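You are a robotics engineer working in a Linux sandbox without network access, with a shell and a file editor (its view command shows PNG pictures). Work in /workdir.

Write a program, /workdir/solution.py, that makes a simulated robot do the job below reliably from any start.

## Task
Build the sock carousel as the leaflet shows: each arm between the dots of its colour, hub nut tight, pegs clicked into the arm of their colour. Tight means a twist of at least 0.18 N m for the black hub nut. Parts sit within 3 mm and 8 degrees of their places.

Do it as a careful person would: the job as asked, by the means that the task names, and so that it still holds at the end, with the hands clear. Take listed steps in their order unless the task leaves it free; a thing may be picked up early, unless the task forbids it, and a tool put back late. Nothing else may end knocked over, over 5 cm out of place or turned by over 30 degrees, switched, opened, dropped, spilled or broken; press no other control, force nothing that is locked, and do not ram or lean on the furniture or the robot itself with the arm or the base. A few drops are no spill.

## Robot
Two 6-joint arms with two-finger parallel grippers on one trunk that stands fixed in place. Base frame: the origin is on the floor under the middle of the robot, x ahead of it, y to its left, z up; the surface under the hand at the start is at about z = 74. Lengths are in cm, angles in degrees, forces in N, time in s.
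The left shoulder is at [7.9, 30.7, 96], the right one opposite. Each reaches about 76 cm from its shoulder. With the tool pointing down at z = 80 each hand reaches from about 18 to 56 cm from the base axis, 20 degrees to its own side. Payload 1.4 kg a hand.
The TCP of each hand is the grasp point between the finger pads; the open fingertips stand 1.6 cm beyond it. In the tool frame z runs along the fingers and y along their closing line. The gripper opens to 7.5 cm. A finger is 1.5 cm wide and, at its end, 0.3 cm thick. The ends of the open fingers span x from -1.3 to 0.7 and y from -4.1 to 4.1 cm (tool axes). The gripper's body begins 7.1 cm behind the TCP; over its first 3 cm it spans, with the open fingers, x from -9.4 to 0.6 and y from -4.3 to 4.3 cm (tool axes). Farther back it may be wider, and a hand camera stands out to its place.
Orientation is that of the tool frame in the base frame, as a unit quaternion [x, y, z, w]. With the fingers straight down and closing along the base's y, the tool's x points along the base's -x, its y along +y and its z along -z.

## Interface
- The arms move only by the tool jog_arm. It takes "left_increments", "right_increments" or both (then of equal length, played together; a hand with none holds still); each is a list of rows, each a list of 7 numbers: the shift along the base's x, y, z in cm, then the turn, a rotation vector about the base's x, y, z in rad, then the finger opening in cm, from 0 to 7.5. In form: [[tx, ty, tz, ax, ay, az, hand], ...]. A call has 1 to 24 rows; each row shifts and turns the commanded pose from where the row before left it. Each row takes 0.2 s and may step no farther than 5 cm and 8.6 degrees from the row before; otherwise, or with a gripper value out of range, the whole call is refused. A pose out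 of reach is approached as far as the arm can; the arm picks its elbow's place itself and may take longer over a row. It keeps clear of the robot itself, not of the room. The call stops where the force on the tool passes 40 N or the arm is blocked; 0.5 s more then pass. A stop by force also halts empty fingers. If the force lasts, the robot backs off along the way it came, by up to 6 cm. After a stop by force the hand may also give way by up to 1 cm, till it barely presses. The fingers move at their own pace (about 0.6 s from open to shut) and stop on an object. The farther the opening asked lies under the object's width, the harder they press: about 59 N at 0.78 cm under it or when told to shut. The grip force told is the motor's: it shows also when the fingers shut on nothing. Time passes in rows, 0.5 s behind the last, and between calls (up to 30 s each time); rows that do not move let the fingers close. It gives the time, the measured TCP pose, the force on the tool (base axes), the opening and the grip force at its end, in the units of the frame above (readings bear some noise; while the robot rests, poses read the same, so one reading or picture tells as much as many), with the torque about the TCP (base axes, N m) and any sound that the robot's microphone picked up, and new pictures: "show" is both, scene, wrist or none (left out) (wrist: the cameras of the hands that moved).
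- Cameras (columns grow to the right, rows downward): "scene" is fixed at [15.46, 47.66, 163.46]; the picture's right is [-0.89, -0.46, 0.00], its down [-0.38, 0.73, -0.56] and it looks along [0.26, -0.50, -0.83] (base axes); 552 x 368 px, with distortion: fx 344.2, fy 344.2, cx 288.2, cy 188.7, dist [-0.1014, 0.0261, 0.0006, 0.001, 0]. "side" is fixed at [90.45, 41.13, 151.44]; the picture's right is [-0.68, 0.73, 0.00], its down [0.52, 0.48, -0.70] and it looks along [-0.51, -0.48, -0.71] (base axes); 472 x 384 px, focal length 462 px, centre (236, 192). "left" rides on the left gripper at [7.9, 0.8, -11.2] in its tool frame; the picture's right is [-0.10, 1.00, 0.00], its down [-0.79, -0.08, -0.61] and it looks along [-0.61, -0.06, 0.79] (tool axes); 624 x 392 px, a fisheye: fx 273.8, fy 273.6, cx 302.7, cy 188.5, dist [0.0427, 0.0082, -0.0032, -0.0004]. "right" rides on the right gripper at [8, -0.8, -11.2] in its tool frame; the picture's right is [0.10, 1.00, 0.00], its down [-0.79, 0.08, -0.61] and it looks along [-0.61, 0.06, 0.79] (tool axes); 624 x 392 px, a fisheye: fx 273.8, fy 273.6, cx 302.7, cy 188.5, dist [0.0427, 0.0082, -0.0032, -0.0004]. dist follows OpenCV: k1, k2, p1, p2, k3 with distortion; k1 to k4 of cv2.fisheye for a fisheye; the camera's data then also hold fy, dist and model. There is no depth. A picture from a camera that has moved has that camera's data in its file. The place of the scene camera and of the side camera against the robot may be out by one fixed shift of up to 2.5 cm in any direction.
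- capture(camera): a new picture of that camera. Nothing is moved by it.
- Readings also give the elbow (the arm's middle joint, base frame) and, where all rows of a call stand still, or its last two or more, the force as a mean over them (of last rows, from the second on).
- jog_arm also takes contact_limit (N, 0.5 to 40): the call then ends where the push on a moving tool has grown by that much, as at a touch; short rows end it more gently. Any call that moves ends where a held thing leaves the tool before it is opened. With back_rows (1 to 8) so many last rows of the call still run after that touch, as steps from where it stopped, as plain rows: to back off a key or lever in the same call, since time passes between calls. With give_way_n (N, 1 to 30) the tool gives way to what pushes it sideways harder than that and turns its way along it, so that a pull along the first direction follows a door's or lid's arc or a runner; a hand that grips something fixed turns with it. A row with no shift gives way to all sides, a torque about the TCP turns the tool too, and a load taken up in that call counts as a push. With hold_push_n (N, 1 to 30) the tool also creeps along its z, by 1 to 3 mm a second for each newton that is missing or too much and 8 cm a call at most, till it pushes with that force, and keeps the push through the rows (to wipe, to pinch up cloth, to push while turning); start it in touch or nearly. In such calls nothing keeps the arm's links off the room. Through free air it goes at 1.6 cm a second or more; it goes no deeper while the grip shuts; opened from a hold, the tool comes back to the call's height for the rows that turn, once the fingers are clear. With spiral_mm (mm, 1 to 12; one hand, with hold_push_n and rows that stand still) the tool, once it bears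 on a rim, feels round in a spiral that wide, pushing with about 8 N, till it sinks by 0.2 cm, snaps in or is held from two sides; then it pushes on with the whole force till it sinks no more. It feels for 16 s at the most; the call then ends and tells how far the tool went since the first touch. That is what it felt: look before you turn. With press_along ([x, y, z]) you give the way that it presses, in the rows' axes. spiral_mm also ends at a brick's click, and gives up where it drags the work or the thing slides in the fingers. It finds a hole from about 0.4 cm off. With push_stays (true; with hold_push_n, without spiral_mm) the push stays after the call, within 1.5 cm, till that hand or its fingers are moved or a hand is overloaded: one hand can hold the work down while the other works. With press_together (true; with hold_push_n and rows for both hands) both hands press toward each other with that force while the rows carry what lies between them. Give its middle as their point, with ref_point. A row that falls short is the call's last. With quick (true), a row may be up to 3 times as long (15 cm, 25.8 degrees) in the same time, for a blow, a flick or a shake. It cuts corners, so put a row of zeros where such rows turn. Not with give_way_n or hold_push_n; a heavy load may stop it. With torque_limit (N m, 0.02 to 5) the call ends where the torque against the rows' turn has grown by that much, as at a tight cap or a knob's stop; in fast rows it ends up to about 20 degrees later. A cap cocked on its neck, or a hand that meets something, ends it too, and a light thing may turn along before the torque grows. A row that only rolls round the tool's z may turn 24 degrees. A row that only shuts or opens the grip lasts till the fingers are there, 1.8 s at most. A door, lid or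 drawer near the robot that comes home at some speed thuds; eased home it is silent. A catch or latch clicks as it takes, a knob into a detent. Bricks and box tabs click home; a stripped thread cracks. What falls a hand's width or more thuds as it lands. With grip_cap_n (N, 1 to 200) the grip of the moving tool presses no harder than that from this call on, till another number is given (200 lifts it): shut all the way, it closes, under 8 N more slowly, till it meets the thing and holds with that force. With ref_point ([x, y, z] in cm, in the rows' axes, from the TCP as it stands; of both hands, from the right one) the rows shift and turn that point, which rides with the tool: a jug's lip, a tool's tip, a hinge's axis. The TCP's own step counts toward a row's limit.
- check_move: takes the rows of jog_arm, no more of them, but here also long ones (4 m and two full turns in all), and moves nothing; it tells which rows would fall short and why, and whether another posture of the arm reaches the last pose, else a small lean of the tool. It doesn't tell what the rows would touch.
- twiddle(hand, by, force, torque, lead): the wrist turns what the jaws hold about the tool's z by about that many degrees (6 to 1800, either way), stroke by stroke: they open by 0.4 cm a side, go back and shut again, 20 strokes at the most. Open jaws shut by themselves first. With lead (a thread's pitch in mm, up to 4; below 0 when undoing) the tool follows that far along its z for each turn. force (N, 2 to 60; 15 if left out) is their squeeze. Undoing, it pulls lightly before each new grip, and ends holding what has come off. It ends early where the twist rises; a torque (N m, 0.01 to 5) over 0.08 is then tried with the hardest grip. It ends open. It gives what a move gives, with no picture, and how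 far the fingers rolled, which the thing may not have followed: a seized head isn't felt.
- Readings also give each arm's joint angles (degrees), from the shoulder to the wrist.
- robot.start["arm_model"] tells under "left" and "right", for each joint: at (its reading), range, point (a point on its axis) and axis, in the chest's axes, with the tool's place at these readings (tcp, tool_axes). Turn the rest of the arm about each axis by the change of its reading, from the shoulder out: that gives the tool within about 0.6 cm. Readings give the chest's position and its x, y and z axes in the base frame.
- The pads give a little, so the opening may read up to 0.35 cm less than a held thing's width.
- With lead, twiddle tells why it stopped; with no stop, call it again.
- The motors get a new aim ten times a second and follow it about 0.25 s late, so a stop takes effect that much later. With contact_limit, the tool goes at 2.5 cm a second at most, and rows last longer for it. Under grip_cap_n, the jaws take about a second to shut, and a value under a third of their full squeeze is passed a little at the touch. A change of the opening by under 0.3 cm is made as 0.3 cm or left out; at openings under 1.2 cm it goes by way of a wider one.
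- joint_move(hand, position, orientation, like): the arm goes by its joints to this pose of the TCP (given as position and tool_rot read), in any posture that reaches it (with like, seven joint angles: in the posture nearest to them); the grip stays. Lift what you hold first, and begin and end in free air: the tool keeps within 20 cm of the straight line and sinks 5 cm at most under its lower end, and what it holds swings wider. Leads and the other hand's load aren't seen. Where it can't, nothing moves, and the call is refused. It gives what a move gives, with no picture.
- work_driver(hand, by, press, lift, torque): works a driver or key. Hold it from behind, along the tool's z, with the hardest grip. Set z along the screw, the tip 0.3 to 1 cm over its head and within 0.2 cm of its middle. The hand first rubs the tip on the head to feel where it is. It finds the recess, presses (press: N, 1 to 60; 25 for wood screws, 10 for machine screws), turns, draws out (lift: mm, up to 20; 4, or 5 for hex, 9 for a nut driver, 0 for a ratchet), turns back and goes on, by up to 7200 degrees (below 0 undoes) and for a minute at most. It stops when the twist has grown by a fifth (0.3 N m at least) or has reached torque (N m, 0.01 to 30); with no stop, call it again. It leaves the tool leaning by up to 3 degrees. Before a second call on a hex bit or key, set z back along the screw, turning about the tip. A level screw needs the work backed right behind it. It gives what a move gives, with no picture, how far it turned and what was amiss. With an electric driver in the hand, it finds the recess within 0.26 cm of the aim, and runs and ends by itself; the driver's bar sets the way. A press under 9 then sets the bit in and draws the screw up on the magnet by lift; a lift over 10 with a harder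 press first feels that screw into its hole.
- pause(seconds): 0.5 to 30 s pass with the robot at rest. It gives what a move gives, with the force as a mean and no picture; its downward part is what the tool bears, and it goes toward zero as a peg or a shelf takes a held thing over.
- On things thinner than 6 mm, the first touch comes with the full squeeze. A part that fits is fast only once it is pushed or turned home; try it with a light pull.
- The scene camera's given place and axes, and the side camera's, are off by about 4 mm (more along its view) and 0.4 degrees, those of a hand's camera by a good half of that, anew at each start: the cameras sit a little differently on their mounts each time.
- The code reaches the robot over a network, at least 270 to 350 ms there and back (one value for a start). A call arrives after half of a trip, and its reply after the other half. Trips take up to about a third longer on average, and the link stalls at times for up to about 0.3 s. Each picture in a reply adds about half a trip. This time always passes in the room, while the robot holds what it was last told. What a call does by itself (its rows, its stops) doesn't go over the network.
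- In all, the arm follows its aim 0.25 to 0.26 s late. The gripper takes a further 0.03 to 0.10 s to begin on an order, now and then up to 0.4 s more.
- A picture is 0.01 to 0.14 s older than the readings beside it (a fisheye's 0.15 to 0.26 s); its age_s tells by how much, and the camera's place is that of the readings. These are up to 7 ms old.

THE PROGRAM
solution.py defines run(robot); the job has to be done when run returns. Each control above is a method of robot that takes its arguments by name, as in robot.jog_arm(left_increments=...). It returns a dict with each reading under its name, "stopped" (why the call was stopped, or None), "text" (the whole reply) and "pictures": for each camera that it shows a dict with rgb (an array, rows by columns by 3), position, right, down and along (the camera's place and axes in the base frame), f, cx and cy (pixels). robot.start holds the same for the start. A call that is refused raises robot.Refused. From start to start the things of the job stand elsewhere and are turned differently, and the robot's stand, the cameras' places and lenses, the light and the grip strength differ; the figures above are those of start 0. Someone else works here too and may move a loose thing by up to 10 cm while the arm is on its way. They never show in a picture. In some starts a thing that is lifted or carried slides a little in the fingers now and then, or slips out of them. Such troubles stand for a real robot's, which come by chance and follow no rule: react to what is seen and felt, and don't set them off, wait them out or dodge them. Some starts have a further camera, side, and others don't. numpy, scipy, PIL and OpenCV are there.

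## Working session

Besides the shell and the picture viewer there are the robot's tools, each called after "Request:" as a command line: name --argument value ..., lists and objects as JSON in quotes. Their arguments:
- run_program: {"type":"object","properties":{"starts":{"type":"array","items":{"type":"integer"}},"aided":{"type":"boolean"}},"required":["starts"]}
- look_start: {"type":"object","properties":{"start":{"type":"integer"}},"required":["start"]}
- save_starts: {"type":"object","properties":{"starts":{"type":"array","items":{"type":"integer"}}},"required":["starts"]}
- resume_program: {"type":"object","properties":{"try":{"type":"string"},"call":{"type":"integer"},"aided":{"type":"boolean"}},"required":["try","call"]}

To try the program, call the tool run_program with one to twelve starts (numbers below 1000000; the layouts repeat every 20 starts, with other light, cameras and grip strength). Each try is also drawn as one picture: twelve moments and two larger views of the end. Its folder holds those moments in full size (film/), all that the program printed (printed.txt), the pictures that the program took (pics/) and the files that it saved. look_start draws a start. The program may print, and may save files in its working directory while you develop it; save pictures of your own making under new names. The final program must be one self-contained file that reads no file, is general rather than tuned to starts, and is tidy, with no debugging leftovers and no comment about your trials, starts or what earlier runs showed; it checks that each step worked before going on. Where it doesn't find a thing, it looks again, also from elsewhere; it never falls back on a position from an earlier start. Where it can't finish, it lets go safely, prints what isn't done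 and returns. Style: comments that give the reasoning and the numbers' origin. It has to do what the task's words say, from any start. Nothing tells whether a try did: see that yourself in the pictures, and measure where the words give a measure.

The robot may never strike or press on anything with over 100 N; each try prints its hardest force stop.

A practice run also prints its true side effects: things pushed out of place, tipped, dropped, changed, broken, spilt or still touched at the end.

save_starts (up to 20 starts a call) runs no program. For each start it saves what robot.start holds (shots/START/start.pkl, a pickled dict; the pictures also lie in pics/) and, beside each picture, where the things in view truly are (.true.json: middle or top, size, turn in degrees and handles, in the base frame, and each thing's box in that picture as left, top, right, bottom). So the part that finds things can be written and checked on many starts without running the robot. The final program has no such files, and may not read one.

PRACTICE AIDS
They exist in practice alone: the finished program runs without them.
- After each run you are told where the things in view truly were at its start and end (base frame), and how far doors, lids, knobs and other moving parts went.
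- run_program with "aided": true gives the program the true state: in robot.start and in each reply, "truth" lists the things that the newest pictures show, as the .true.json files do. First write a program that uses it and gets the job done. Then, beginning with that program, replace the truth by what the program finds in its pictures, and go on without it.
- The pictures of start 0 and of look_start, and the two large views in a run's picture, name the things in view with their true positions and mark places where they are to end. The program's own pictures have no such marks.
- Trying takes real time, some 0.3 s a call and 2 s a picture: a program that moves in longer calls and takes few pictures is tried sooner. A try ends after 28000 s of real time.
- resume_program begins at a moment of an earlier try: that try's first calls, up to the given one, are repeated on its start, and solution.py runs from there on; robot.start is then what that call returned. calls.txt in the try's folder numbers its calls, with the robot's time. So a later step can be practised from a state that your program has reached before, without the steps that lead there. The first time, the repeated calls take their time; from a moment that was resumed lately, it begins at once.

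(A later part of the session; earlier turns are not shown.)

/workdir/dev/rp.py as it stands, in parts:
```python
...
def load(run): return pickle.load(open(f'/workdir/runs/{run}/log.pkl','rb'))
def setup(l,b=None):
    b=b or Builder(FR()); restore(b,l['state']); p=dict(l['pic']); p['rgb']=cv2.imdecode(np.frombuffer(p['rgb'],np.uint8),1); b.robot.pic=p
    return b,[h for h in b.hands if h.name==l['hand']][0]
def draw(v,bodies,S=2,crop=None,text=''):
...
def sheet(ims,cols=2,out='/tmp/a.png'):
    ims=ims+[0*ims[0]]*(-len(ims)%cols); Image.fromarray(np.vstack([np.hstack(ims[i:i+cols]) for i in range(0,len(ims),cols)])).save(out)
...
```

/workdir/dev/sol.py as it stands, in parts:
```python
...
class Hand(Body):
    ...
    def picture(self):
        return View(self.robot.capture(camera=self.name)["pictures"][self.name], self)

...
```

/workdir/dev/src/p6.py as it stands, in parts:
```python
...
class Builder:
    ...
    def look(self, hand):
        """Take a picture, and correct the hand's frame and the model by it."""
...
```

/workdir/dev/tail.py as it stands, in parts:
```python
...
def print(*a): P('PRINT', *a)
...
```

```bash
cd /workdir; cut -c1-330 runs/016_start4/log.txt | head -70
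```

```text
[   0    0.0]   route room inf rows 16 top 96.7
[   1    3.9]   route room inf rows 11 top 100.1
[   3    7.0]   route room 18.1 rows 14 top 99.2
[   5   14.2]   look2 r sup 0.97 corr [ 0.16 -0.03  0.15 -0.47 -0.51  0.17] wheel [41.27 -6.09] 0.1 123/131 
[   5   14.2]   route room 15.2 rows 9 top 95.9
[   7   18.3]   look3 r sup 0.94 corr [ 0.17  0.01 -0.01  0.26  0.06  0.16] wheel [41.29 -6.12] 0.1 109/118 
[   7   18.3]   route room 15.5 rows 11 top 96.3
[   8   22.2]   route room 16.9 rows 18 top 99.0
[  10   27.4]   route room 17.6 rows 10 top 98.6
[  12   31.8]   look5 l sup 0.92 corr [ 0.25 -0.11  0.    0.14 -0.08 -0.05] wheel [41.31 -6.11] 0.0 122/128 
[  12   31.8]   route room 15.2 rows 9 top 95.9
[  14   35.2]   look6 l sup 0.95 corr [-0.16 -0.21 -0.18 -0.38  0.1  -0.14] wheel [41.34 -6.1 ] 0.1 118/128 
[  14   35.2] survey [array([-0.18,  0.05, -0.75, -2.55,  0.88, -1.21,  0.91, -0.37, -0.26]), array([-0.73,  0.33, -0.51,  0.94,  1.3 ,  0.55,  2.39, -0.04, -0.09])] missing [] known 25 board [41.29 -6.09 74.88] 0.03348945231128074
[  14   35.2]   shift (-2.267702763596148+0.15354564561665462j) -0.06593572013976899 0.017826068864136416
[  14   35.2] ==== STEP green arm
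[  14   35.2]   pick left green arm lean 5 [-23.32  30.93 116.16  30.1   -5.86 -66.37]
[  14   35.2]   route room 12.2 rows 28 top 96.4
[  17   44.4]   look7 l sup 0.95 corr [ 0.24  0.24  0.08 -0.27 -0.25  0.36] wheel [41.3  -6.12] -0.0 18/20 green arm 57/61 off [0. 0. 0. 0. 0. 0.] true [37.5, 19.0, 75.6] yaw -90.0 tilt 0 est-true [ 0.05 -0.12  0.  ] -0.1
[  18   48.7]     stroke [-0.29  0.21  0.09  0.32  0.53  0.14]
[  19   48.7]   look8 l sup 0.95 corr [-0.08 -0.27  0.04 -0.13  0.04 -0.52] wheel [41.29 -6.14] 0.0 6/6 green arm 58/61 off [0. 0. 0. 0. 0. 0.] true [37.5, 19.0, 75.6] yaw -90.0 tilt 0 est-true [0.05 0.01 0.  ] -0.2
[  20   52.9]     stroke [ 0.01  0.15 -0.24 -0.22  0.19  0.01]
[  21   52.9]   look9 l sup 0.95 corr [ 0.02  0.04 -0.    0.01 -0.02  0.01] wheel [41.24 -6.17] 0.6 2/2 green arm 58/61 off [0. 0. 0. 0. 0. 0.] true [37.5, 19.0, 75.6] yaw -90.0 tilt 0 est-true [0.05 0.02 0.  ] -0.3
[  21   52.9]   settled [ 0.03  0.18 -0.24 -0.21  0.17  0.09] q [-23.14  28.93 115.49  33.22  -5.87 -66.58] lag [ 0.36  1.6   0.81 -1.72  0.78  0.6 ]
[  23   57.0]   TEXT ['left_mean force: [0.58, -0.18, 2.59]', 'right_mean force: [1.34, 0.75, 2.19]']
[  23   57.0]   width 1.29
[  24   57.0]   look10 l sup 0.96 corr [-0.01 -0.02  0.03 -0.    0.04 -0.04] wheel [41.24 -6.17] 0.6 0/0 green arm 22/23 off [0. 0. 0. 0. 0. 0.] true [37.4, 19.0, 75.7] yaw -90.0 tilt 0 est-true [ 0.09  0.01 -0.1 ] -0.4
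[  25   59.0]   route room 2.2 rows 11 top 83.2
[  27   62.1]   look11 l sup 0.94 corr [ 0.32  0.11 -0.29  0.37 -0.37  0.48] wheel [41.3  -6.15] 0.1 175/185 green arm 22/27 off [-0.01  0.05 -0.02  0.97  0.23  0.29] true [38.7, 2.1, 81.0] yaw -89.0 tilt 1 est-true [-0.01 -0.06 -0.14] -0.1
[  28   66.6]     stroke [-0.02  0.2   0.05 -0.04  0.24  0.13]
[  29   66.6]   look12 l sup 0.93 corr [-0.21 -0.04  0.05  0.06  0.18 -0.23] wheel [41.31 -6.09] 0.2 157/167 green arm 23/27 off [ 0.16  0.1  -0.05  1.52 -1.27 -0.7 ] true [38.8, 2.1, 77.9] yaw -90.0 tilt 1 est-true [-0.06  0.06  0.09] -1.0
[  30   70.8]     stroke [-0.08  0.14  0.05  0.29  0.15  0.26]
[  31   74.3]     stroke [-0.06 -0.06 -0.01 -0.04 -0.03  0.04]
[  32   74.3]   look13 l sup 0.92 corr [-0.02  0.02  0.02  0.1   0.02 -0.05] wheel [41.31 -6.09] 0.2 156/172 green arm 25/27 off [-0.05  0.01 -0.01  0.37  0.33 -0.36] true [39.1, 1.7, 78.1] yaw -89.0 tilt 2 est-true [-0.08 -0.01 -0.12] -0.6
[  33   78.5]     stroke [0.22 0.08 0.09 0.02 0.06 0.18]
[  34   82.1]     stroke [-0.03  0.02  0.04 -0.14  0.05  0.1 ]
[  35   82.1]   look14 l sup 0.92 corr [ 0.02 -0.01 -0.01 -0.07 -0.02  0.06] wheel [41.32 -6.09] 0.2 155/169 green arm 23/27 off [-0.02  0.06 -0.01  0.76  0.12 -0.59] true [39.0, 1.9, 78.0] yaw -89.0 tilt 1 est-true [-0.03  0.04 -0.05] -1.0
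[  35   82.1]   settled [-0.05  0.03  0.02  0.    0.42 -0.11] q [-42.36  47.58  79.31  49.3   -5.75 -46.31] lag [ 0.12  1.56  0.88 -1.44  1.    0.63]
[  37   85.1]   look15 l sup 0.95 corr [ 0.02  0.03  0.06  0.01 -0.   -0.03] wheel [41.33 -6.09] 0.2 147/154 green arm 25/27 off [-0.01  0.07 -0.    0.69  0.18 -0.66] true [39.0, 1.9, 77.3] yaw -89.0 tilt 1 est-true [-0.03  0.03 -0.06] -1.1
[  38   87.3]   route room 2.2 rows 7 top 82.9
[  40   89.6]   look16 l sup 0.95 corr [-0.05 -0.   -0.24  0.18  0.18 -0.01] wheel [41.3  -6.09] 0.2 176/183 green arm 22/27 off [-0.03  0.08 -0.01  0.92  0.05  0.04] true [38.8, 2.2, 80.9] yaw -89.0 tilt 1 est-true [ 0.01 -0.05 -0.06] 0.1
[  41   93.9]     stroke [-0.04  0.2   0.2   0.01  0.35 -0.01]
[  42   93.9]   look17 l sup 0.95 corr [ 0.05 -0.11  0.18 -0.18 -0.18 -0.05] wheel [41.31 -6.11] 0.3 162/171 green arm 26/27 off [-0.03  0.05 -0.01  0.86  0.05 -0.35] true [39.1, 2.1, 78.4] yaw -90.0 tilt 0 est-true [-0.07 -0.1  -0.1 ] -0.3
[  43   98.1]     stroke [ 0.   -0.05 -0.01 -0.01 -0.2   0.25]
[  44   98.1]   look18 l sup 0.94 corr [-0.01  0.01 -0.02 -0.    0.02  0.07] wheel [41.32 -6.11] 0.4 161/169 green arm 23/27 off [-0.01  0.05 -0.    0.39  0.13 -0.66] true [39.1, 1.9, 78.0] yaw -89.0 tilt 0 est-true [-0.1  -0.01 -0.09] -0.8
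[  44   98.1]   settled [-0.02 -0.01 -0.01 -0.08 -0.66 -0.07] q [-42.52  47.13  80.23  48.21  -5.3  -45.89] lag [ 0.22  1.65  0.94 -1.58  1.09  0.88]
[  46  100.8]   look19 l sup 0.90 corr [-0.01  0.02  0.06 -0.02 -0.05 -0.09] wheel [41.29 -6.11] 0.3 135/152 green arm 24/27 off [-0.03  0.08 -0.    0.55  0.32 -0.75] true [39.0, 2.0, 77.3] yaw -89.0 tilt 0 est-true [-0.08 -0.09 -0.07] -0.9
[  47  103.1]   route room 2.2 rows 6 top 82.9
[  49  105.2]   look20 l sup 0.94 corr [ 0.02 -0.16 -0.12 -0.06 -0.14  0.09] wheel [41.29 -6.1 ] 0.4 174/185 green arm 23/27 off [-0.    0.06 -0.01  0.96  0.29  0.01] true [38.9, 2.2, 81.2] yaw -89.0 tilt 1 est-true [ 0.01 -0.09 -0.11] 0.1
[  50  109.4]     stroke [-0.01  0.23  0.11  0.08  0.13  0.3 ]
[  51  109.4]   look21 l sup 0.97 corr [ 0.01  0.14  0.06  0.1   0.16 -0.1 ] wheel [41.29 -6.09] 0.4 159/164 green arm 26/27 off [-0.03  0.09 -0.    0.78  0.15 -0.64] true [39.0, 2.3, 78.2] yaw -89.0 tilt 0 est-true [-0.08 -0.04 -0.1 ] -1.1
[  52  113.6]     stroke [-0.05 -0.07  0.05 -0.01  0.27 -0.31]
[  53  117.0]     stroke [-0.11 -0.04 -0.02  0.15  0.12 -0.06]
[  54  120.5]     stroke [ 0.02  0.08  0.07 -0.   -0.04  0.03]
[  55  120.5]   look22 l sup 0.94 corr [-0.01 -0.01  0.02 -0.01  0.01 -0.1 ] wheel [41.27 -6.09] 0.4 158/167 green arm 24/27 off [-0.09  0.07 -0.    0.57  0.36 -0.69] true [39.1, 2.0, 78.1] yaw -89.0 tilt 0 est-true [-0.11 -0.06 -0.08] -0.8
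[  55  120.5]   settled [ 0.03  0.03  0.1  -0.22 -0.23 -0.05] q [-42.34  47.14  79.99  48.68  -5.41 -45.84] lag [ 0.3   1.57  0.92 -1.51  0.97  0.66]
[  57  123.6]   look23 l sup 0.95 corr [-0.   -0.01  0.04 -0.04 -0.    0.16] wheel [41.31 -6.08] 0.6 145/153 green arm 25/27 off [-0.03  0.06 -0.    0.61  0.31 -0.61] true [39.0, 2.0, 77.3] yaw -89.0 tilt 1 est-true [-0.09 -0.03 -0.04] -0.5
[  58  125.8]   route room 2.2 rows 6 top 82.9
[  60  127.9]   look24 l sup 0.95 corr [-0.1  -0.02 -0.22  0.18  0.17 -0.05] wheel [41.3  -6.08] 0.6 176/184 green arm 23/27 off [-0.02  0.04 -0.01  0.88  0.27  0.01] true [38.9, 2.2, 80.9] yaw -88.0 tilt 1 est-true [ 0.   -0.1  -0.06] -0.6
[  61  132.1]     stroke [-0.07  0.22  0.07  0.08  0.15  0.24]
[  62  132.1]   look25 l sup 0.94 corr [ 0.11 -0.03  0.19 -0.15 -0.14 -0.06] wheel [41.3  -6.08] 0.5 161/170 green arm 23/27 off [-0.    0.11 -0.02  0.92 -0.32 -0.67] true [39.0, 2.2, 78.2] yaw -89.0 tilt 0 est-true [-0.07 -0.08 -0.02] -1.0
[  63  136.3]     stroke [ 0.06 -0.06  0.03  0.03 -0.08 -0.04]
[  64  139.8]     stroke [-0.06  0.04  0.11  0.03  0.25 -0.06]
[  65  139.8]   look26 l sup 0.89 corr [ 0.   -0.03 -0.04  0.05 -0.03  0.01] wheel [41.29 -6.08] 0.5 152/171 green arm 22/27 off [ 0.03  0.04 -0.01  0.71 -0.05 -0.62] true [39.0, 2.1, 78.0] yaw -88.0 tilt 1 est-true [-0.05 -0.11 -0.  ] -1.5
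[  65  139.8]   settled [-0.    0.06  0.08 -0.18 -0.01  0.01] q [-42.24  46.82  80.49  48.28  -5.76 -45.83] lag [ 0.3   1.63  0.7  -1.17  0.85  0.58]
[  67  142.8]   look27 l sup 0.93 corr [ 0.04  0.03  0.09 -0.09 -0.03  0.26] wheel [41.33 -6.08] 0.8 147/159 green arm 25/27 off [-0.02  0.1  -0.    0.63  0.16 -0.66] true [39.1, 2.0, 77.4] yaw -88.0 tilt 1 est-true [-0.03 -0.11 -0.09] -1.1
[  68  145.1]   route room 2.2 rows 7 top 82.9
[  70  147.3]   look28 l sup 0.96 corr [ 0.12  0.14 -0.16 -0.06 -0.04  0.09] wheel [41.29 -6.07] 0.5 163/169 green arm 25/27 off [ 0.04  0.05 -0.    0.82  0.98  0.23] true [38.6, 2.6, 80.7] yaw -88.0 tilt 1 est-true [-0.07  0.05 -0.13] -0.5
[  71  151.5]     stroke [0.06 0.27 0.06 0.09 0.3  0.43]
[  72  151.5]   look29 l sup 0.89 corr [-0.14 -0.11  0.08  0.12  0.05 -0.28] wheel [41.29 -6.05] 0.5 141/160 green arm 24/27 off [-0.04  0.05 -0.01  0.56  0.24 -0.77] true [38.9, 2.1, 78.1] yaw -89.0 tilt 1 est-true [-0.05 -0.08 -0.05] -1.4
[  73  155.7]     stroke [-0.13 -0.15  0.08 -0.03 -0.2  -0.25]
```

```bash
cd /workdir; tail -12 runs/016_start9/log.txt | cut -c1-300; grep -c stroke runs/016_start5/log.txt; grep -E "STEP|pick|settled|PRINT" runs/016_start5/log.txt | cut -c1-150; cd dev; python - <<'E'
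from rp import *
ims=[]
for run,ns in (('016_start4',(10,11,14,15)),('016_start9',(10,11))):
    for l in load(run)['log']:
        if l['n'] in ns:
            b,h=setup(l)
            try: v=b.look(h)
            except Trouble as t: print(t); v=h.picture()
            ims.append(draw(v,b.kit.known,3,(215,10,350,270),str(l['n'])))
sheet(ims,3)
E
```

```text
[  19   51.2]   look8 l sup 0.96 corr [-0.03 -0.36  0.04 -0.34  0.03 -0.58] wheel [41.52 -1.81] -8.0 4/4 green arm 50/50 off [0. 0. 0. 0. 0. 0.] true [37.5, 19.0, 75.6] yaw -90.0 tilt 0 est-true [ 0.1  -0.05  0.  ] -0.2
[  20   55.3]     stroke [ 0.17 -0.06  0.28 -0.18 -0.24  0.1 ]
[  21   55.3]   look9 l sup 0.96 corr [ 0.01  0.02 -0.   -0.03 -0.07 -0.03] wheel [41.54 -1.75] -7.8 9/10 green arm 58/61 off [0. 0. 0. 0. 0. 0.] true [37.5, 19.0, 75.6] yaw -90.0 tilt 0 est-true [ 0.05 -0.02  0.  ] -0.3
[  21   55.3]   settled [ 0.22 -0.08  0.28 -0.22 -0.3   0.23] q [-21.62  28.56 112.93  37.14  -6.73 -65.45] lag [ 0.36  1.37  0.21 -1.07  0.81  0.79]
[  23   59.6]   TEXT ['left_mean force: [-0.1, -0.36, 2.53]', 'right_mean force: [0.46, 0.43, 2.25]']
[  23   59.6]   width 1.27
[  24   59.6]   look10 l sup 0.90 corr [0.   0.01 0.04 0.05 0.03 0.04] wheel [41.54 -1.75] -7.8 0/0 green arm 2/27 off [0. 0. 0. 0. 0. 0.] true [38.0, 19.0, 75.7] yaw -90.0 tilt 0 est-true [-0.45 -0.02 -0.1 ] -0.3
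[  25   61.5]   route room 2.2 rows 11 top 82.8
[  27   64.5]   look11 l sup 0.85 corr [ 0.41  0.18 -0.17  0.1  -0.46  0.54] wheel [41.49 -1.74] -7.9 173/185 green arm 3/27 off [ 0.07  0.   -0.01  0.01 -0.36  0.05] true [39.7, 2.5, 81.2] yaw -89.0 tilt 1 est-true [-0.5  -0.02 -0.01] -0.4
[  27   64.5] PRINT the green arm has moved in the fingers
[  27   64.5] PRINT Not finished: the green arm has moved in the fingers
[  27   64.5] cpu 9.220374736 pics 11
29
[  14   36.5] ==== STEP green arm
[  14   36.5]   pick left green arm lean 5 [ -4.82  44.88  91.65  44.47  -6.6  -85.25]
[  21   53.5]   settled [-0.09 -0.13  0.06 -0.07  0.07  0.06] q [ -4.63  43.19  89.97  48.07  -5.88 -85.27] lag [ 0.49  1.57  0.67 -1.17  0.82  0.67]
[  31   70.7]   settled [-0.02 -0.08  0.01  0.19 -0.03 -0.16] q [-25.06  55.53  65.39  57.89  -5.9  -64.06] lag [ 0.34  1.81  0.5  -1.17  0.97  0.85]
[  37   78.1] ==== STEP purple arm
[  37   78.1]   pick left purple arm lean 5 [ -5.5   36.14 107.01  38.28  -6.64 -84.69]
[  43   89.9]   settled [ 0.06 -0.07  0.09  0.03  0.12  0.12] q [ -5.23  34.19 106.02  40.88  -5.8  -84.58] lag [ 0.39  1.42  0.59 -1.28  1.07  0.75]
[  59  126.8]   settled [-0.07  0.04 -0.03  0.24 -0.01  0.12] q [-35.89  57.48  61.74  61.4    3.44  66.42] lag [ 0.29  1.48  1.2  -1.47  1.12  0.82]
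[  65  133.9] ==== STEP orange arm
[  65  133.9]   pick left orange arm lean 30 [  6.46  29.4  119.94  35.86 -32.25 -98.02]
[  70  146.2]   settled [-0.12  0.08 -0.01 -0.03  0.32 -0.07] q [  7.42  27.65 118.79  39.76 -30.76 -98.54] lag [ 0.45  1.35  1.   -1.05  0.85  0.65]
[  83  172.1]   settled [-0.04  0.02 -0.09 -0.23  0.29  0.17] q [-30.27  62.87  54.76  33.23  -1.08   0.73] lag [ 0.4   1.81  0.94 -1.72  0.84  0.72]
[  89  179.4] ==== STEP blue arm
[  89  179.4]   pick right blue arm lean -5 [19.73 49.28 85.94 43.66 -4.26 71.18]
[  96  201.6]   settled [-0.03 -0.04  0.03 -0.28  0.18 -0.03] q [20.78 46.66 85.74 46.71 -4.75 69.5 ] lag [ 0.45  1.35  1.   -1.05  0.85  0.65]
[ 106  220.2]   settled [-0.06  0.03  0.05  0.21 -0.58 -0.35] q [53.76 62.96 51.94 60.45 -3.34 96.91] lag [ 0.37  1.24  1.41 -2.03  0.81  0.7 ]
[ 112  227.8] ==== STEP yellow arm
[ 112  227.8]   pick right yellow arm lean 40 [  2.63  34.32 113.25  27.01  40.66  86.99]
[ 118  241.0]   settled [-0.11 -0.01  0.02 -0.19  0.21 -0.19] q [  3.4   32.34 113.11  28.77  40.31  85.69] lag [ 0.48  1.33  0.58 -1.25  0.78  0.72]
[ 128  260.0]   settled [ 0.06 -0.01 -0.05 -0.22 -0.31 -0.09] q [39.28 64.32 55.11 17.51 -5.71 -6.2 ] lag [ 0.17  1.85  0.75 -1.78  1.25  1.1 ]
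[ 134  267.1] ==== STEP red arm
[ 134  267.1]   pick right red arm lean 10 [ 19.28  27.18 121.2   25.26  10.22  70.69]
[ 140  280.0]   settled [-0.13 -0.1  -0.   -0.16  0.11 -0.18] q [ 19.56  24.63 121.58  27.59   9.7   70.48] lag [ 0.32  1.19  0.8  -1.36  0.75  0.69]
[ 151  300.7]   settled [ 0.03 -0.    0.03  0.32 -0.26  0.01] q [33.7  60.42 55.52 55.72  8.62 56.73] lag [ 0.31  1.82  0.63 -1.32  0.81  0.75]
```

```bash
cd /workdir/dev; ls; wc -l src/*.py tail.py rp.py mk.sh; cat mk.sh; cat src/p1.py src/p2.py
```

```text
an4.py
ba.py
base0.py
cam.py
e1.py
e10.py
e11.py
e12.py
e2.py
e3.py
e4.py
e5.py
e6.py
e7.py
e8.py
e9.py
kin.py
kin0.py
mk.sh
mk0.sh
mont.py
pl.py
reach.py
reach2.py
rp.py
sol.py
soldev.py
src
tail.py
vis0.py
x0.py
x1.py
  146 src/p1.py
  207 src/p2.py
  250 src/p3.py
  138 src/p4.py
  196 src/p5.py
  360 src/p6.py
   94 tail.py
   36 rp.py
   14 mk.sh
 1441 total
#!/bin/bash
# mk.sh [experiment.py [run call]] : builds the development solution
cd /workdir/dev
cat src/p[1-9].py > sol.py
cat sol.py tail.py $1 > soldev.py
cp soldev.py ../solution.py
if [ -n "$2" ]; then python - "$2" "$3" >> ../solution.py <<'P'
import pickle,sys,zlib,base64
L=pickle.load(open(f'/workdir/runs/{sys.argv[1]}/log.pkl','rb')); c=int(sys.argv[2])
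s=L['checks'][c] if L['checks'] and c in L['checks'] else L['last'] if c==L['calls'] else [l['state'] for l in L['log'] if l['call']==c][0]
print('STATE=',repr(base64.b64encode(zlib.compress(pickle.dumps((s,L['shift'] if L['shift'] is not None else __import__('numpy').eye(4),c)))).decode()))
P
fi
python -m py_compile ../solution.py
"""Builds the sock carousel: six arms, the hub nut, six inner pegs, six outer pegs.

The arms' readings are off by centimetres while the parts fit within a millimetre or
two, so every fine move is steered by the camera of the working hand. A model of the
kit is fitted to the edges in each picture, which tells where the hand, the wheel and
the held part lie against one another.

Lengths are in cm and angles in degrees. A frame is a 4 x 4 matrix. Sizes of the kit
and of the gripper are measured from pictures.
"""
import itertools
import math

import cv2
import numpy as np
from scipy.optimize import linear_sum_assignment
from scipy.spatial.transform import Rotation


class Trouble(Exception):
    """A step did not work out."""


# ------------------------------------------------------------------------- frames

UP = np.array([0.0, 0.0, 1.0])
DOWN = np.diag([-1.0, 1.0, -1.0, 1.0])  # the tool pointing down, closing along y


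def turn(axis, angle):
    """The frame turned about x (0), y (1) or z (2)."""
    cos, sin = math.cos(math.radians(angle)), math.sin(math.radians(angle))
    i, j = (axis + 1) % 3, (axis + 2) % 3
    frame = np.eye(4)
    frame[i, i], frame[i, j], frame[j, i], frame[j, j] = cos, -sin, sin, cos
    return frame


def at(x=0.0, y=0.0, z=0.0, yaw=0.0):
    frame = turn(2, yaw)
    frame[:3, 3] = x, y, z
    return frame


def pointing(yaw, lean):
    """The tool pointing down, its fingers leaning forward in the direction yaw."""
    return turn(2, yaw) @ turn(1, -lean) @ DOWN


def inverse(frame):
    return np.linalg.inv(frame)


def carry(frame, points):
    return np.asarray(points, float) @ frame[:3, :3].T + frame[:3, 3]


def screw(twist):
    """The frame for a shift and a rotation vector."""
    frame = at(*twist[:3])
    frame[:3, :3] = Rotation.from_rotvec(twist[3:], degrees=True).as_matrix()
    return frame


def gap(start, end):
    """The shift and the rotation vector that take one frame to another."""
    rotation = Rotation.from_matrix(end[:3, :3] @ start[:3, :3].T)
    return np.r_[end[:3, 3] - start[:3, 3], rotation.as_rotvec(degrees=True)]


def nudged(frame, twist):
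    """A frame shifted, and turned about its own origin, in the outer axes."""
    moved = screw(twist) @ at(*-frame[:3, 3]) @ frame
    return at(*frame[:3, 3]) @ moved


def heading(frame):
    return math.degrees(math.atan2(frame[1, 0], frame[0, 0]))


def wrapped(angle):
    return (angle + 180) % 360 - 180


def spokes(angles):
    """Level unit vectors at these angles."""
    angles = np.radians(angles)
    return np.stack([np.cos(angles), np.sin(angles), 0 * angles], -1)


# --------------------------------------------------------------------- kinematics

# The joints from robot.start["arm_model"]: pan, shoulder, elbow, and the wrist's pitch,
# side and roll. Each has its offset from the one before, its axis and its zero.
CHAIN = [((0, 0, 0), 2, 0), ((2, 0, 0), 1, 0), ((0, 0, 26.4), 1, -90),
         ((24.5, 0, 6), 1, -90), ((0, 0, -7.4), 0, 0), ((0, 0, 0), 2, 0)]
WRIST_TO_TOOL = DOWN @ at(4.4, 0, 16.63)
UPPER_ARM, FOREARM = 26.4, math.hypot(24.5, 6)
STRAIGHT = math.degrees(math.atan2(6, 24.5))  # the elbow's angle at full stretch
# The joints' ranges, less room for the friction and push offsets.
LOWEST = np.array([-100, -60, 30, -82, -80, -108])
HIGHEST = np.array([100, 110, 162, 82, 80, 108])


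def joint_frames(joints):
    frames = [np.eye(4)]
    for (offset, axis, zero), angle in zip(CHAIN, joints):
        frames.append(frames[-1] @ at(*offset) @ turn(axis, angle + zero))
    return frames[1:]


def tool_at(joints):
    """The tool's frame, seen from the arm's root."""
    return joint_frames(joints)[-1] @ WRIST_TO_TOOL


def joints_for(tool):
    """The elbow-up joint angles for a tool frame, or None if it is too far."""
    wrist = tool @ inverse(WRIST_TO_TOOL)
    pan = math.degrees(math.atan2(wrist[1, 3], wrist[0, 3]))
    wrist = turn(2, -pan) @ wrist
    pitch = math.atan2(wrist[0, 2], wrist[2, 2])
    side = -math.asin(max(-1.0, min(1.0, wrist[1, 2])))
    roll = math.atan2(wrist[1, 0], wrist[1, 1])
    out = wrist[0, 3] - 2 + 7.4 * math.sin(pitch)
    up = wrist[2, 3] + 7.4 * math.cos(pitch)
    span = math.hypot(out, up)
    if not 5 < span < UPPER_ARM + FOREARM:
        return None
    rise = math.acos((span ** 2 + UPPER_ARM ** 2 - FOREARM ** 2) / (2 * span * UPPER_ARM))
    bend = math.acos((span ** 2 - UPPER_ARM ** 2 - FOREARM ** 2) / (2 * UPPER_ARM * FOREARM))
    shoulder = math.degrees(math.atan2(out, up) - rise)
    elbow = math.degrees(bend) + STRAIGHT
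    return np.array([pan, shoulder, elbow, math.degrees(pitch) - shoulder - elbow + 180,
                     math.degrees(side), math.degrees(roll)])


def jacobian(joints):
    """The tool's shift (cm) and turn (degrees) for a degree of each joint."""
    frames = joint_frames(joints)
    tool = (frames[-1] @ WRIST_TO_TOOL)[:3, 3]
    axes = np.array([frame[:3, link[1]] for frame, link in zip(frames, CHAIN)])
    levers = tool - np.array([frame[:3, 3] for frame in frames])
    return np.vstack([np.radians(np.cross(axes, levers)).T, axes.T])


# ------------------------------------------------------------------------ the kit

MAT = 74.88  # the height of the board's mat, on which everything lies
# Each colour's hue, and how far from it a hue still counts as that colour.
HUES = {"red": (0, 14), "orange": (25, 11), "yellow": (50, 12), "green": (125, 40),
        "blue": (215, 25), "purple": (275, 30), "wood": (34, 14)}
TINTS = [*HUES, "white", "dark"]
LOOKALIKES = [{"wood", "orange"}, {"wood", "yellow"}]
# Where each colour's pair of dots lies round the wheel.
BEARINGS = {"green": 90, "yellow": 30, "orange": -30, "red": -90, "purple": -150, "blue": 150}

RIM_TOP, PIN_TOP, STUD_TOP = 0.81, 1.82, 4.3  # over the mat
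RIM_PIN, HUB_PIN = 13.2, 2.6  # from the wheel's middle
ARM_HEIGHT, COLLAR_TOP, HOLE, SOCKET = 1.2, 1.5, 5.3, 2.5
NUT_HEIGHT = 2.0
PEG_FOOT = 0.5  # a latched peg's foot, over the underside of its arm
RACKS = list(itertools.product((5.0, 11.0), (-25.7, 25.7)))  # on the board
RACK_PITCH, RACKED_FOOT = 5.2, 0.22


class Shape:
    """Edges to look for in pictures, and boxes that hide things or can be hit.

    An edge point has a place, a tangent, the normals of its two faces, a tint and a
    flag. It shows as an outline where just one of the faces looks at the camera.
    """

    def __init__(self):
        self.edges = np.zeros((0, 14))
        self.boxes, self.halves = np.zeros((0, 4, 4)), np.zeros((0, 3))

    def add(self, points, tangent, first, second, tint, mark=False):
        columns = np.broadcast_arrays(points, tangent, first, second)
        labels = np.tile([TINTS.index(tint), mark], (len(points), 1))
        self.edges = np.vstack([self.edges, np.hstack([*columns, labels])])

    def line(self, start, end, first, second, tint, step, mark=False):
        length = np.linalg.norm(end - start)
        count = max(round(length / step), 1)
        tangent = (end - start) / length
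        along = 0.1 + (np.arange(count) + 0.5) / count * (length - 0.2)  # not at corners
        self.add(start + np.outer(along, tangent), tangent, first, second, tint, mark)

    def circle(self, middle, radius, count, tint, facing=1, mark=False):
        """The top edge of a disc, or of a hole (facing -1); a mark always shows."""
        out = spokes((np.arange(count) + 0.5) * 360 / count)
        self.add(middle + radius * out, np.cross(UP, out), UP, facing * out, tint, mark)

    def prism(self, corners, rise, tint, step):
        """A convex polygon, counterclockwise about rise, swept along rise."""
        corners, rise = np.array(corners, float), np.array(rise, float)
        axis = rise / np.linalg.norm(rise)
        following = np.roll(corners, -1, 0)
        sides = np.cross(following - corners, axis)
        sides /= np.linalg.norm(sides, axis=1)[:, None]
        for i, (start, end) in enumerate(zip(corners, following)):
            self.line(start, end, -axis, sides[i], tint, step)
            self.line(start + rise, end + rise, axis, sides[i], tint, step)
            self.line(start, start + rise, sides[i - 1], sides[i], tint, step)

    def box(self, foot, length, width, height):
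        """A box that stands on the frame foot."""
        self.boxes = np.concatenate([self.boxes, [foot @ at(z=height / 2)]])
        self.halves = np.vstack([self.halves, np.array([length, width, height]) / 2])


def rectangle(length, width):
    return np.array([[1, 1, 0], [-1, 1, 0], [-1, -1, 0], [1, -1, 0]]) * [length / 2, width / 2, 0]


def board_shape():
    shape = Shape()
    corners = rectangle(29.25, 77.3)
    for start, end, out in zip(corners, np.roll(corners, -1, 0), spokes([90, 180, 270, 0])):
        shape.line(start, end, UP, out, "dark", 1.5, mark=True)
    shape.box(at(z=-5), 200, 200, 5)
    return shape


def rack_shape():
    shape = Shape()
    shape.prism(rectangle(2.38, 13.55), 1.2 * UP, "wood", 1.0)
    shape.box(at(), 2.4, 13.6, 1.2)
    return shape


def wheel_shape():
    shape = Shape()
    shape.circle(RIM_TOP * UP, 14.18, 144, "white")
    shape.circle(RIM_TOP * UP, 12.41, 120, "white", facing=-1)
    shape.circle(0.76 * UP, 3.58, 36, "white")
    for bearing, side in itertools.product((60, 180, 300), (90, -90)):
        along, out = spokes([bearing, bearing + side])
        start = 0.58 * out + 0.47 * UP
        shape.line(start + 4.2 * along, start + 11.5 * along, UP, out, "white", 0.7)
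    for colour, bearing in BEARINGS.items():
        for side in (1.62, -1.62):
            dot = carry(turn(2, bearing), [RIM_PIN, side, RIM_TOP])
            shape.circle(dot, 0.58, 8, colour, mark=True)
        for radius in (HUB_PIN, RIM_PIN):
            shape.box(turn(2, bearing) @ at(radius), 0.5, 0.5, PIN_TOP)
    for bearing in range(0, 360, 30):
        shape.box(turn(2, bearing) @ at(13.3), 1.8, 7.2, RIM_TOP)
    shape.box(at(), 6.4, 6.4, RIM_TOP)
    shape.box(at(), 1.0, 1.0, STUD_TOP)
    return shape


def arm_shape(colour):
    """Its origin is the middle of its underside."""
    shape = Shape()
    shape.prism(rectangle(12.2, 1.38), ARM_HEIGHT * UP, colour, 0.4)
    x, z = shape.edges[:, 0], shape.edges[:, 2]
    by_collar = (np.abs(np.abs(x) - SOCKET) < 1.1) & (z > 1)  # collars break the outline
    shape.edges = shape.edges[~by_collar]
    shape.box(at(), 12.2, 1.4, ARM_HEIGHT)
    for x in (SOCKET, -SOCKET):
        shape.box(at(x), 1.2, 1.2, COLLAR_TOP)
    return shape


def peg_shape(colour):
    """Its origin is the tip of its foot; its flat faces look along y."""
    shape = Shape()
    half = [(0.98, 1.6), (0.6, 6.4), (0.3, 7.2)]
    profile = [(-x, -0.55, z) for x, z in half] + [(x, -0.55, z) for x, z in half[::-1]]
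    shape.prism(profile, (0, 1.1, 0), colour, 0.3)
    x, z = shape.edges[:, 0], shape.edges[:, 2]
    shape.edges = shape.edges[(z > 1.65) | (np.abs(x) > 0.95)]  # it is open between the legs
    shape.box(at(z=1.65), 1.7, 1.1, 5.55)
    shape.box(at(z=0.9), 1.1, 1.1, 0.75)
    return shape


def nut_shape():
    """Its origin is the middle of its underside."""
    shape = Shape()
    shape.circle(NUT_HEIGHT * UP, 0.575, 16, "dark", mark=True)
    shape.circle(0.3 * UP, 2.75, 32, "dark")
    for yaw in (0, 45):
        shape.box(at(yaw=yaw), 4.4, 4.4, 0.3)
    shape.box(at(), 3.0, 3.0, NUT_HEIGHT)
    return shape


def slack(shift=(0, 0, 0), tilt=(0, 0, 0), pivot=(0, 0, 0)):
    """How far a body is likely to lie from its anchor: shifts, and turns about a pivot."""
    spread = np.diag([*shift, *tilt]).astype(float)
    spread[:3, 3:] = np.radians(np.cross(pivot, spread[3:, 3:])).T
    return spread


FIXED = slack()
LOOSE = slack((0.3, 0.3, 0), (0, 0, 2))  # may have been brushed since it was last seen
ROUGH = slack((0.7, 0.7, 0), (0, 0, 6))  # just found by a search on a coarse grid
UPRIGHT = slack((0.04, 0.04, 0), (1.5, 1.5, 12))  # a peg standing in a hole
PINNED = slack((0.07, 0.07, 0), (0, 0, 0.7))  # an arm has a millimetre's play on its pins


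class Body:
    """A thing in the scene. It lies near an anchor that is fixed to its parent."""

    def __init__(self, kind, tint, shape):
        self.kind, self.tint, self.shape = kind, tint, shape
        self.put(at(), FIXED)

    def __str__(self):
        return f"{self.tint} {self.kind}" if self.tint in BEARINGS else self.kind

    def put(self, anchor, spread, parent=None):
        self.anchor, self.spread, self.parent = anchor, spread, parent
        self.offset = np.zeros(6)  # from the anchor, in units of the spread

    def local(self):
        return self.anchor @ screw(self.spread @ self.offset)

    def frame(self):
        return self.parent.frame() @ self.local() if self.parent else self.local()

    def lineage(self):
        return [self] + (self.parent.lineage() if self.parent else [])


class Boxes:
    """The boxes of some bodies, as they lie now."""

    def __init__(self, bodies):
        frames = np.concatenate([body.frame() @ body.shape.boxes for body in bodies])
        self.middles, self.axes = frames[:, :3, 3], frames[:, :3, :3]
        self.halves = np.vstack([body.shape.halves for body in bodies])
        self.owners = np.repeat(range(len(bodies)), [len(body.shape.boxes) for body in bodies])

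    def distance(self, points):
        """From each point to the nearest box."""
        inside = (points[None] - self.middles[:, None]) @ self.axes
        beyond = np.maximum(np.abs(inside) - self.halves[:, None], 0)
        return np.sqrt((beyond ** 2).sum(-1).min(0))

    def hits(self, eye, rays, margin):
        """How far along each unit ray it enters each box; infinite where it misses."""
        start = (eye - self.middles)[:, None] @ self.axes
        slope = rays @ self.axes + 1e-9
        width = (self.halves[:, None] + margin) / np.abs(slope)
        enter, leave = (-start / slope - width).max(-1), (-start / slope + width).min(-1)
        return np.where((enter < leave) & (enter > 0), enter, np.inf).T
```

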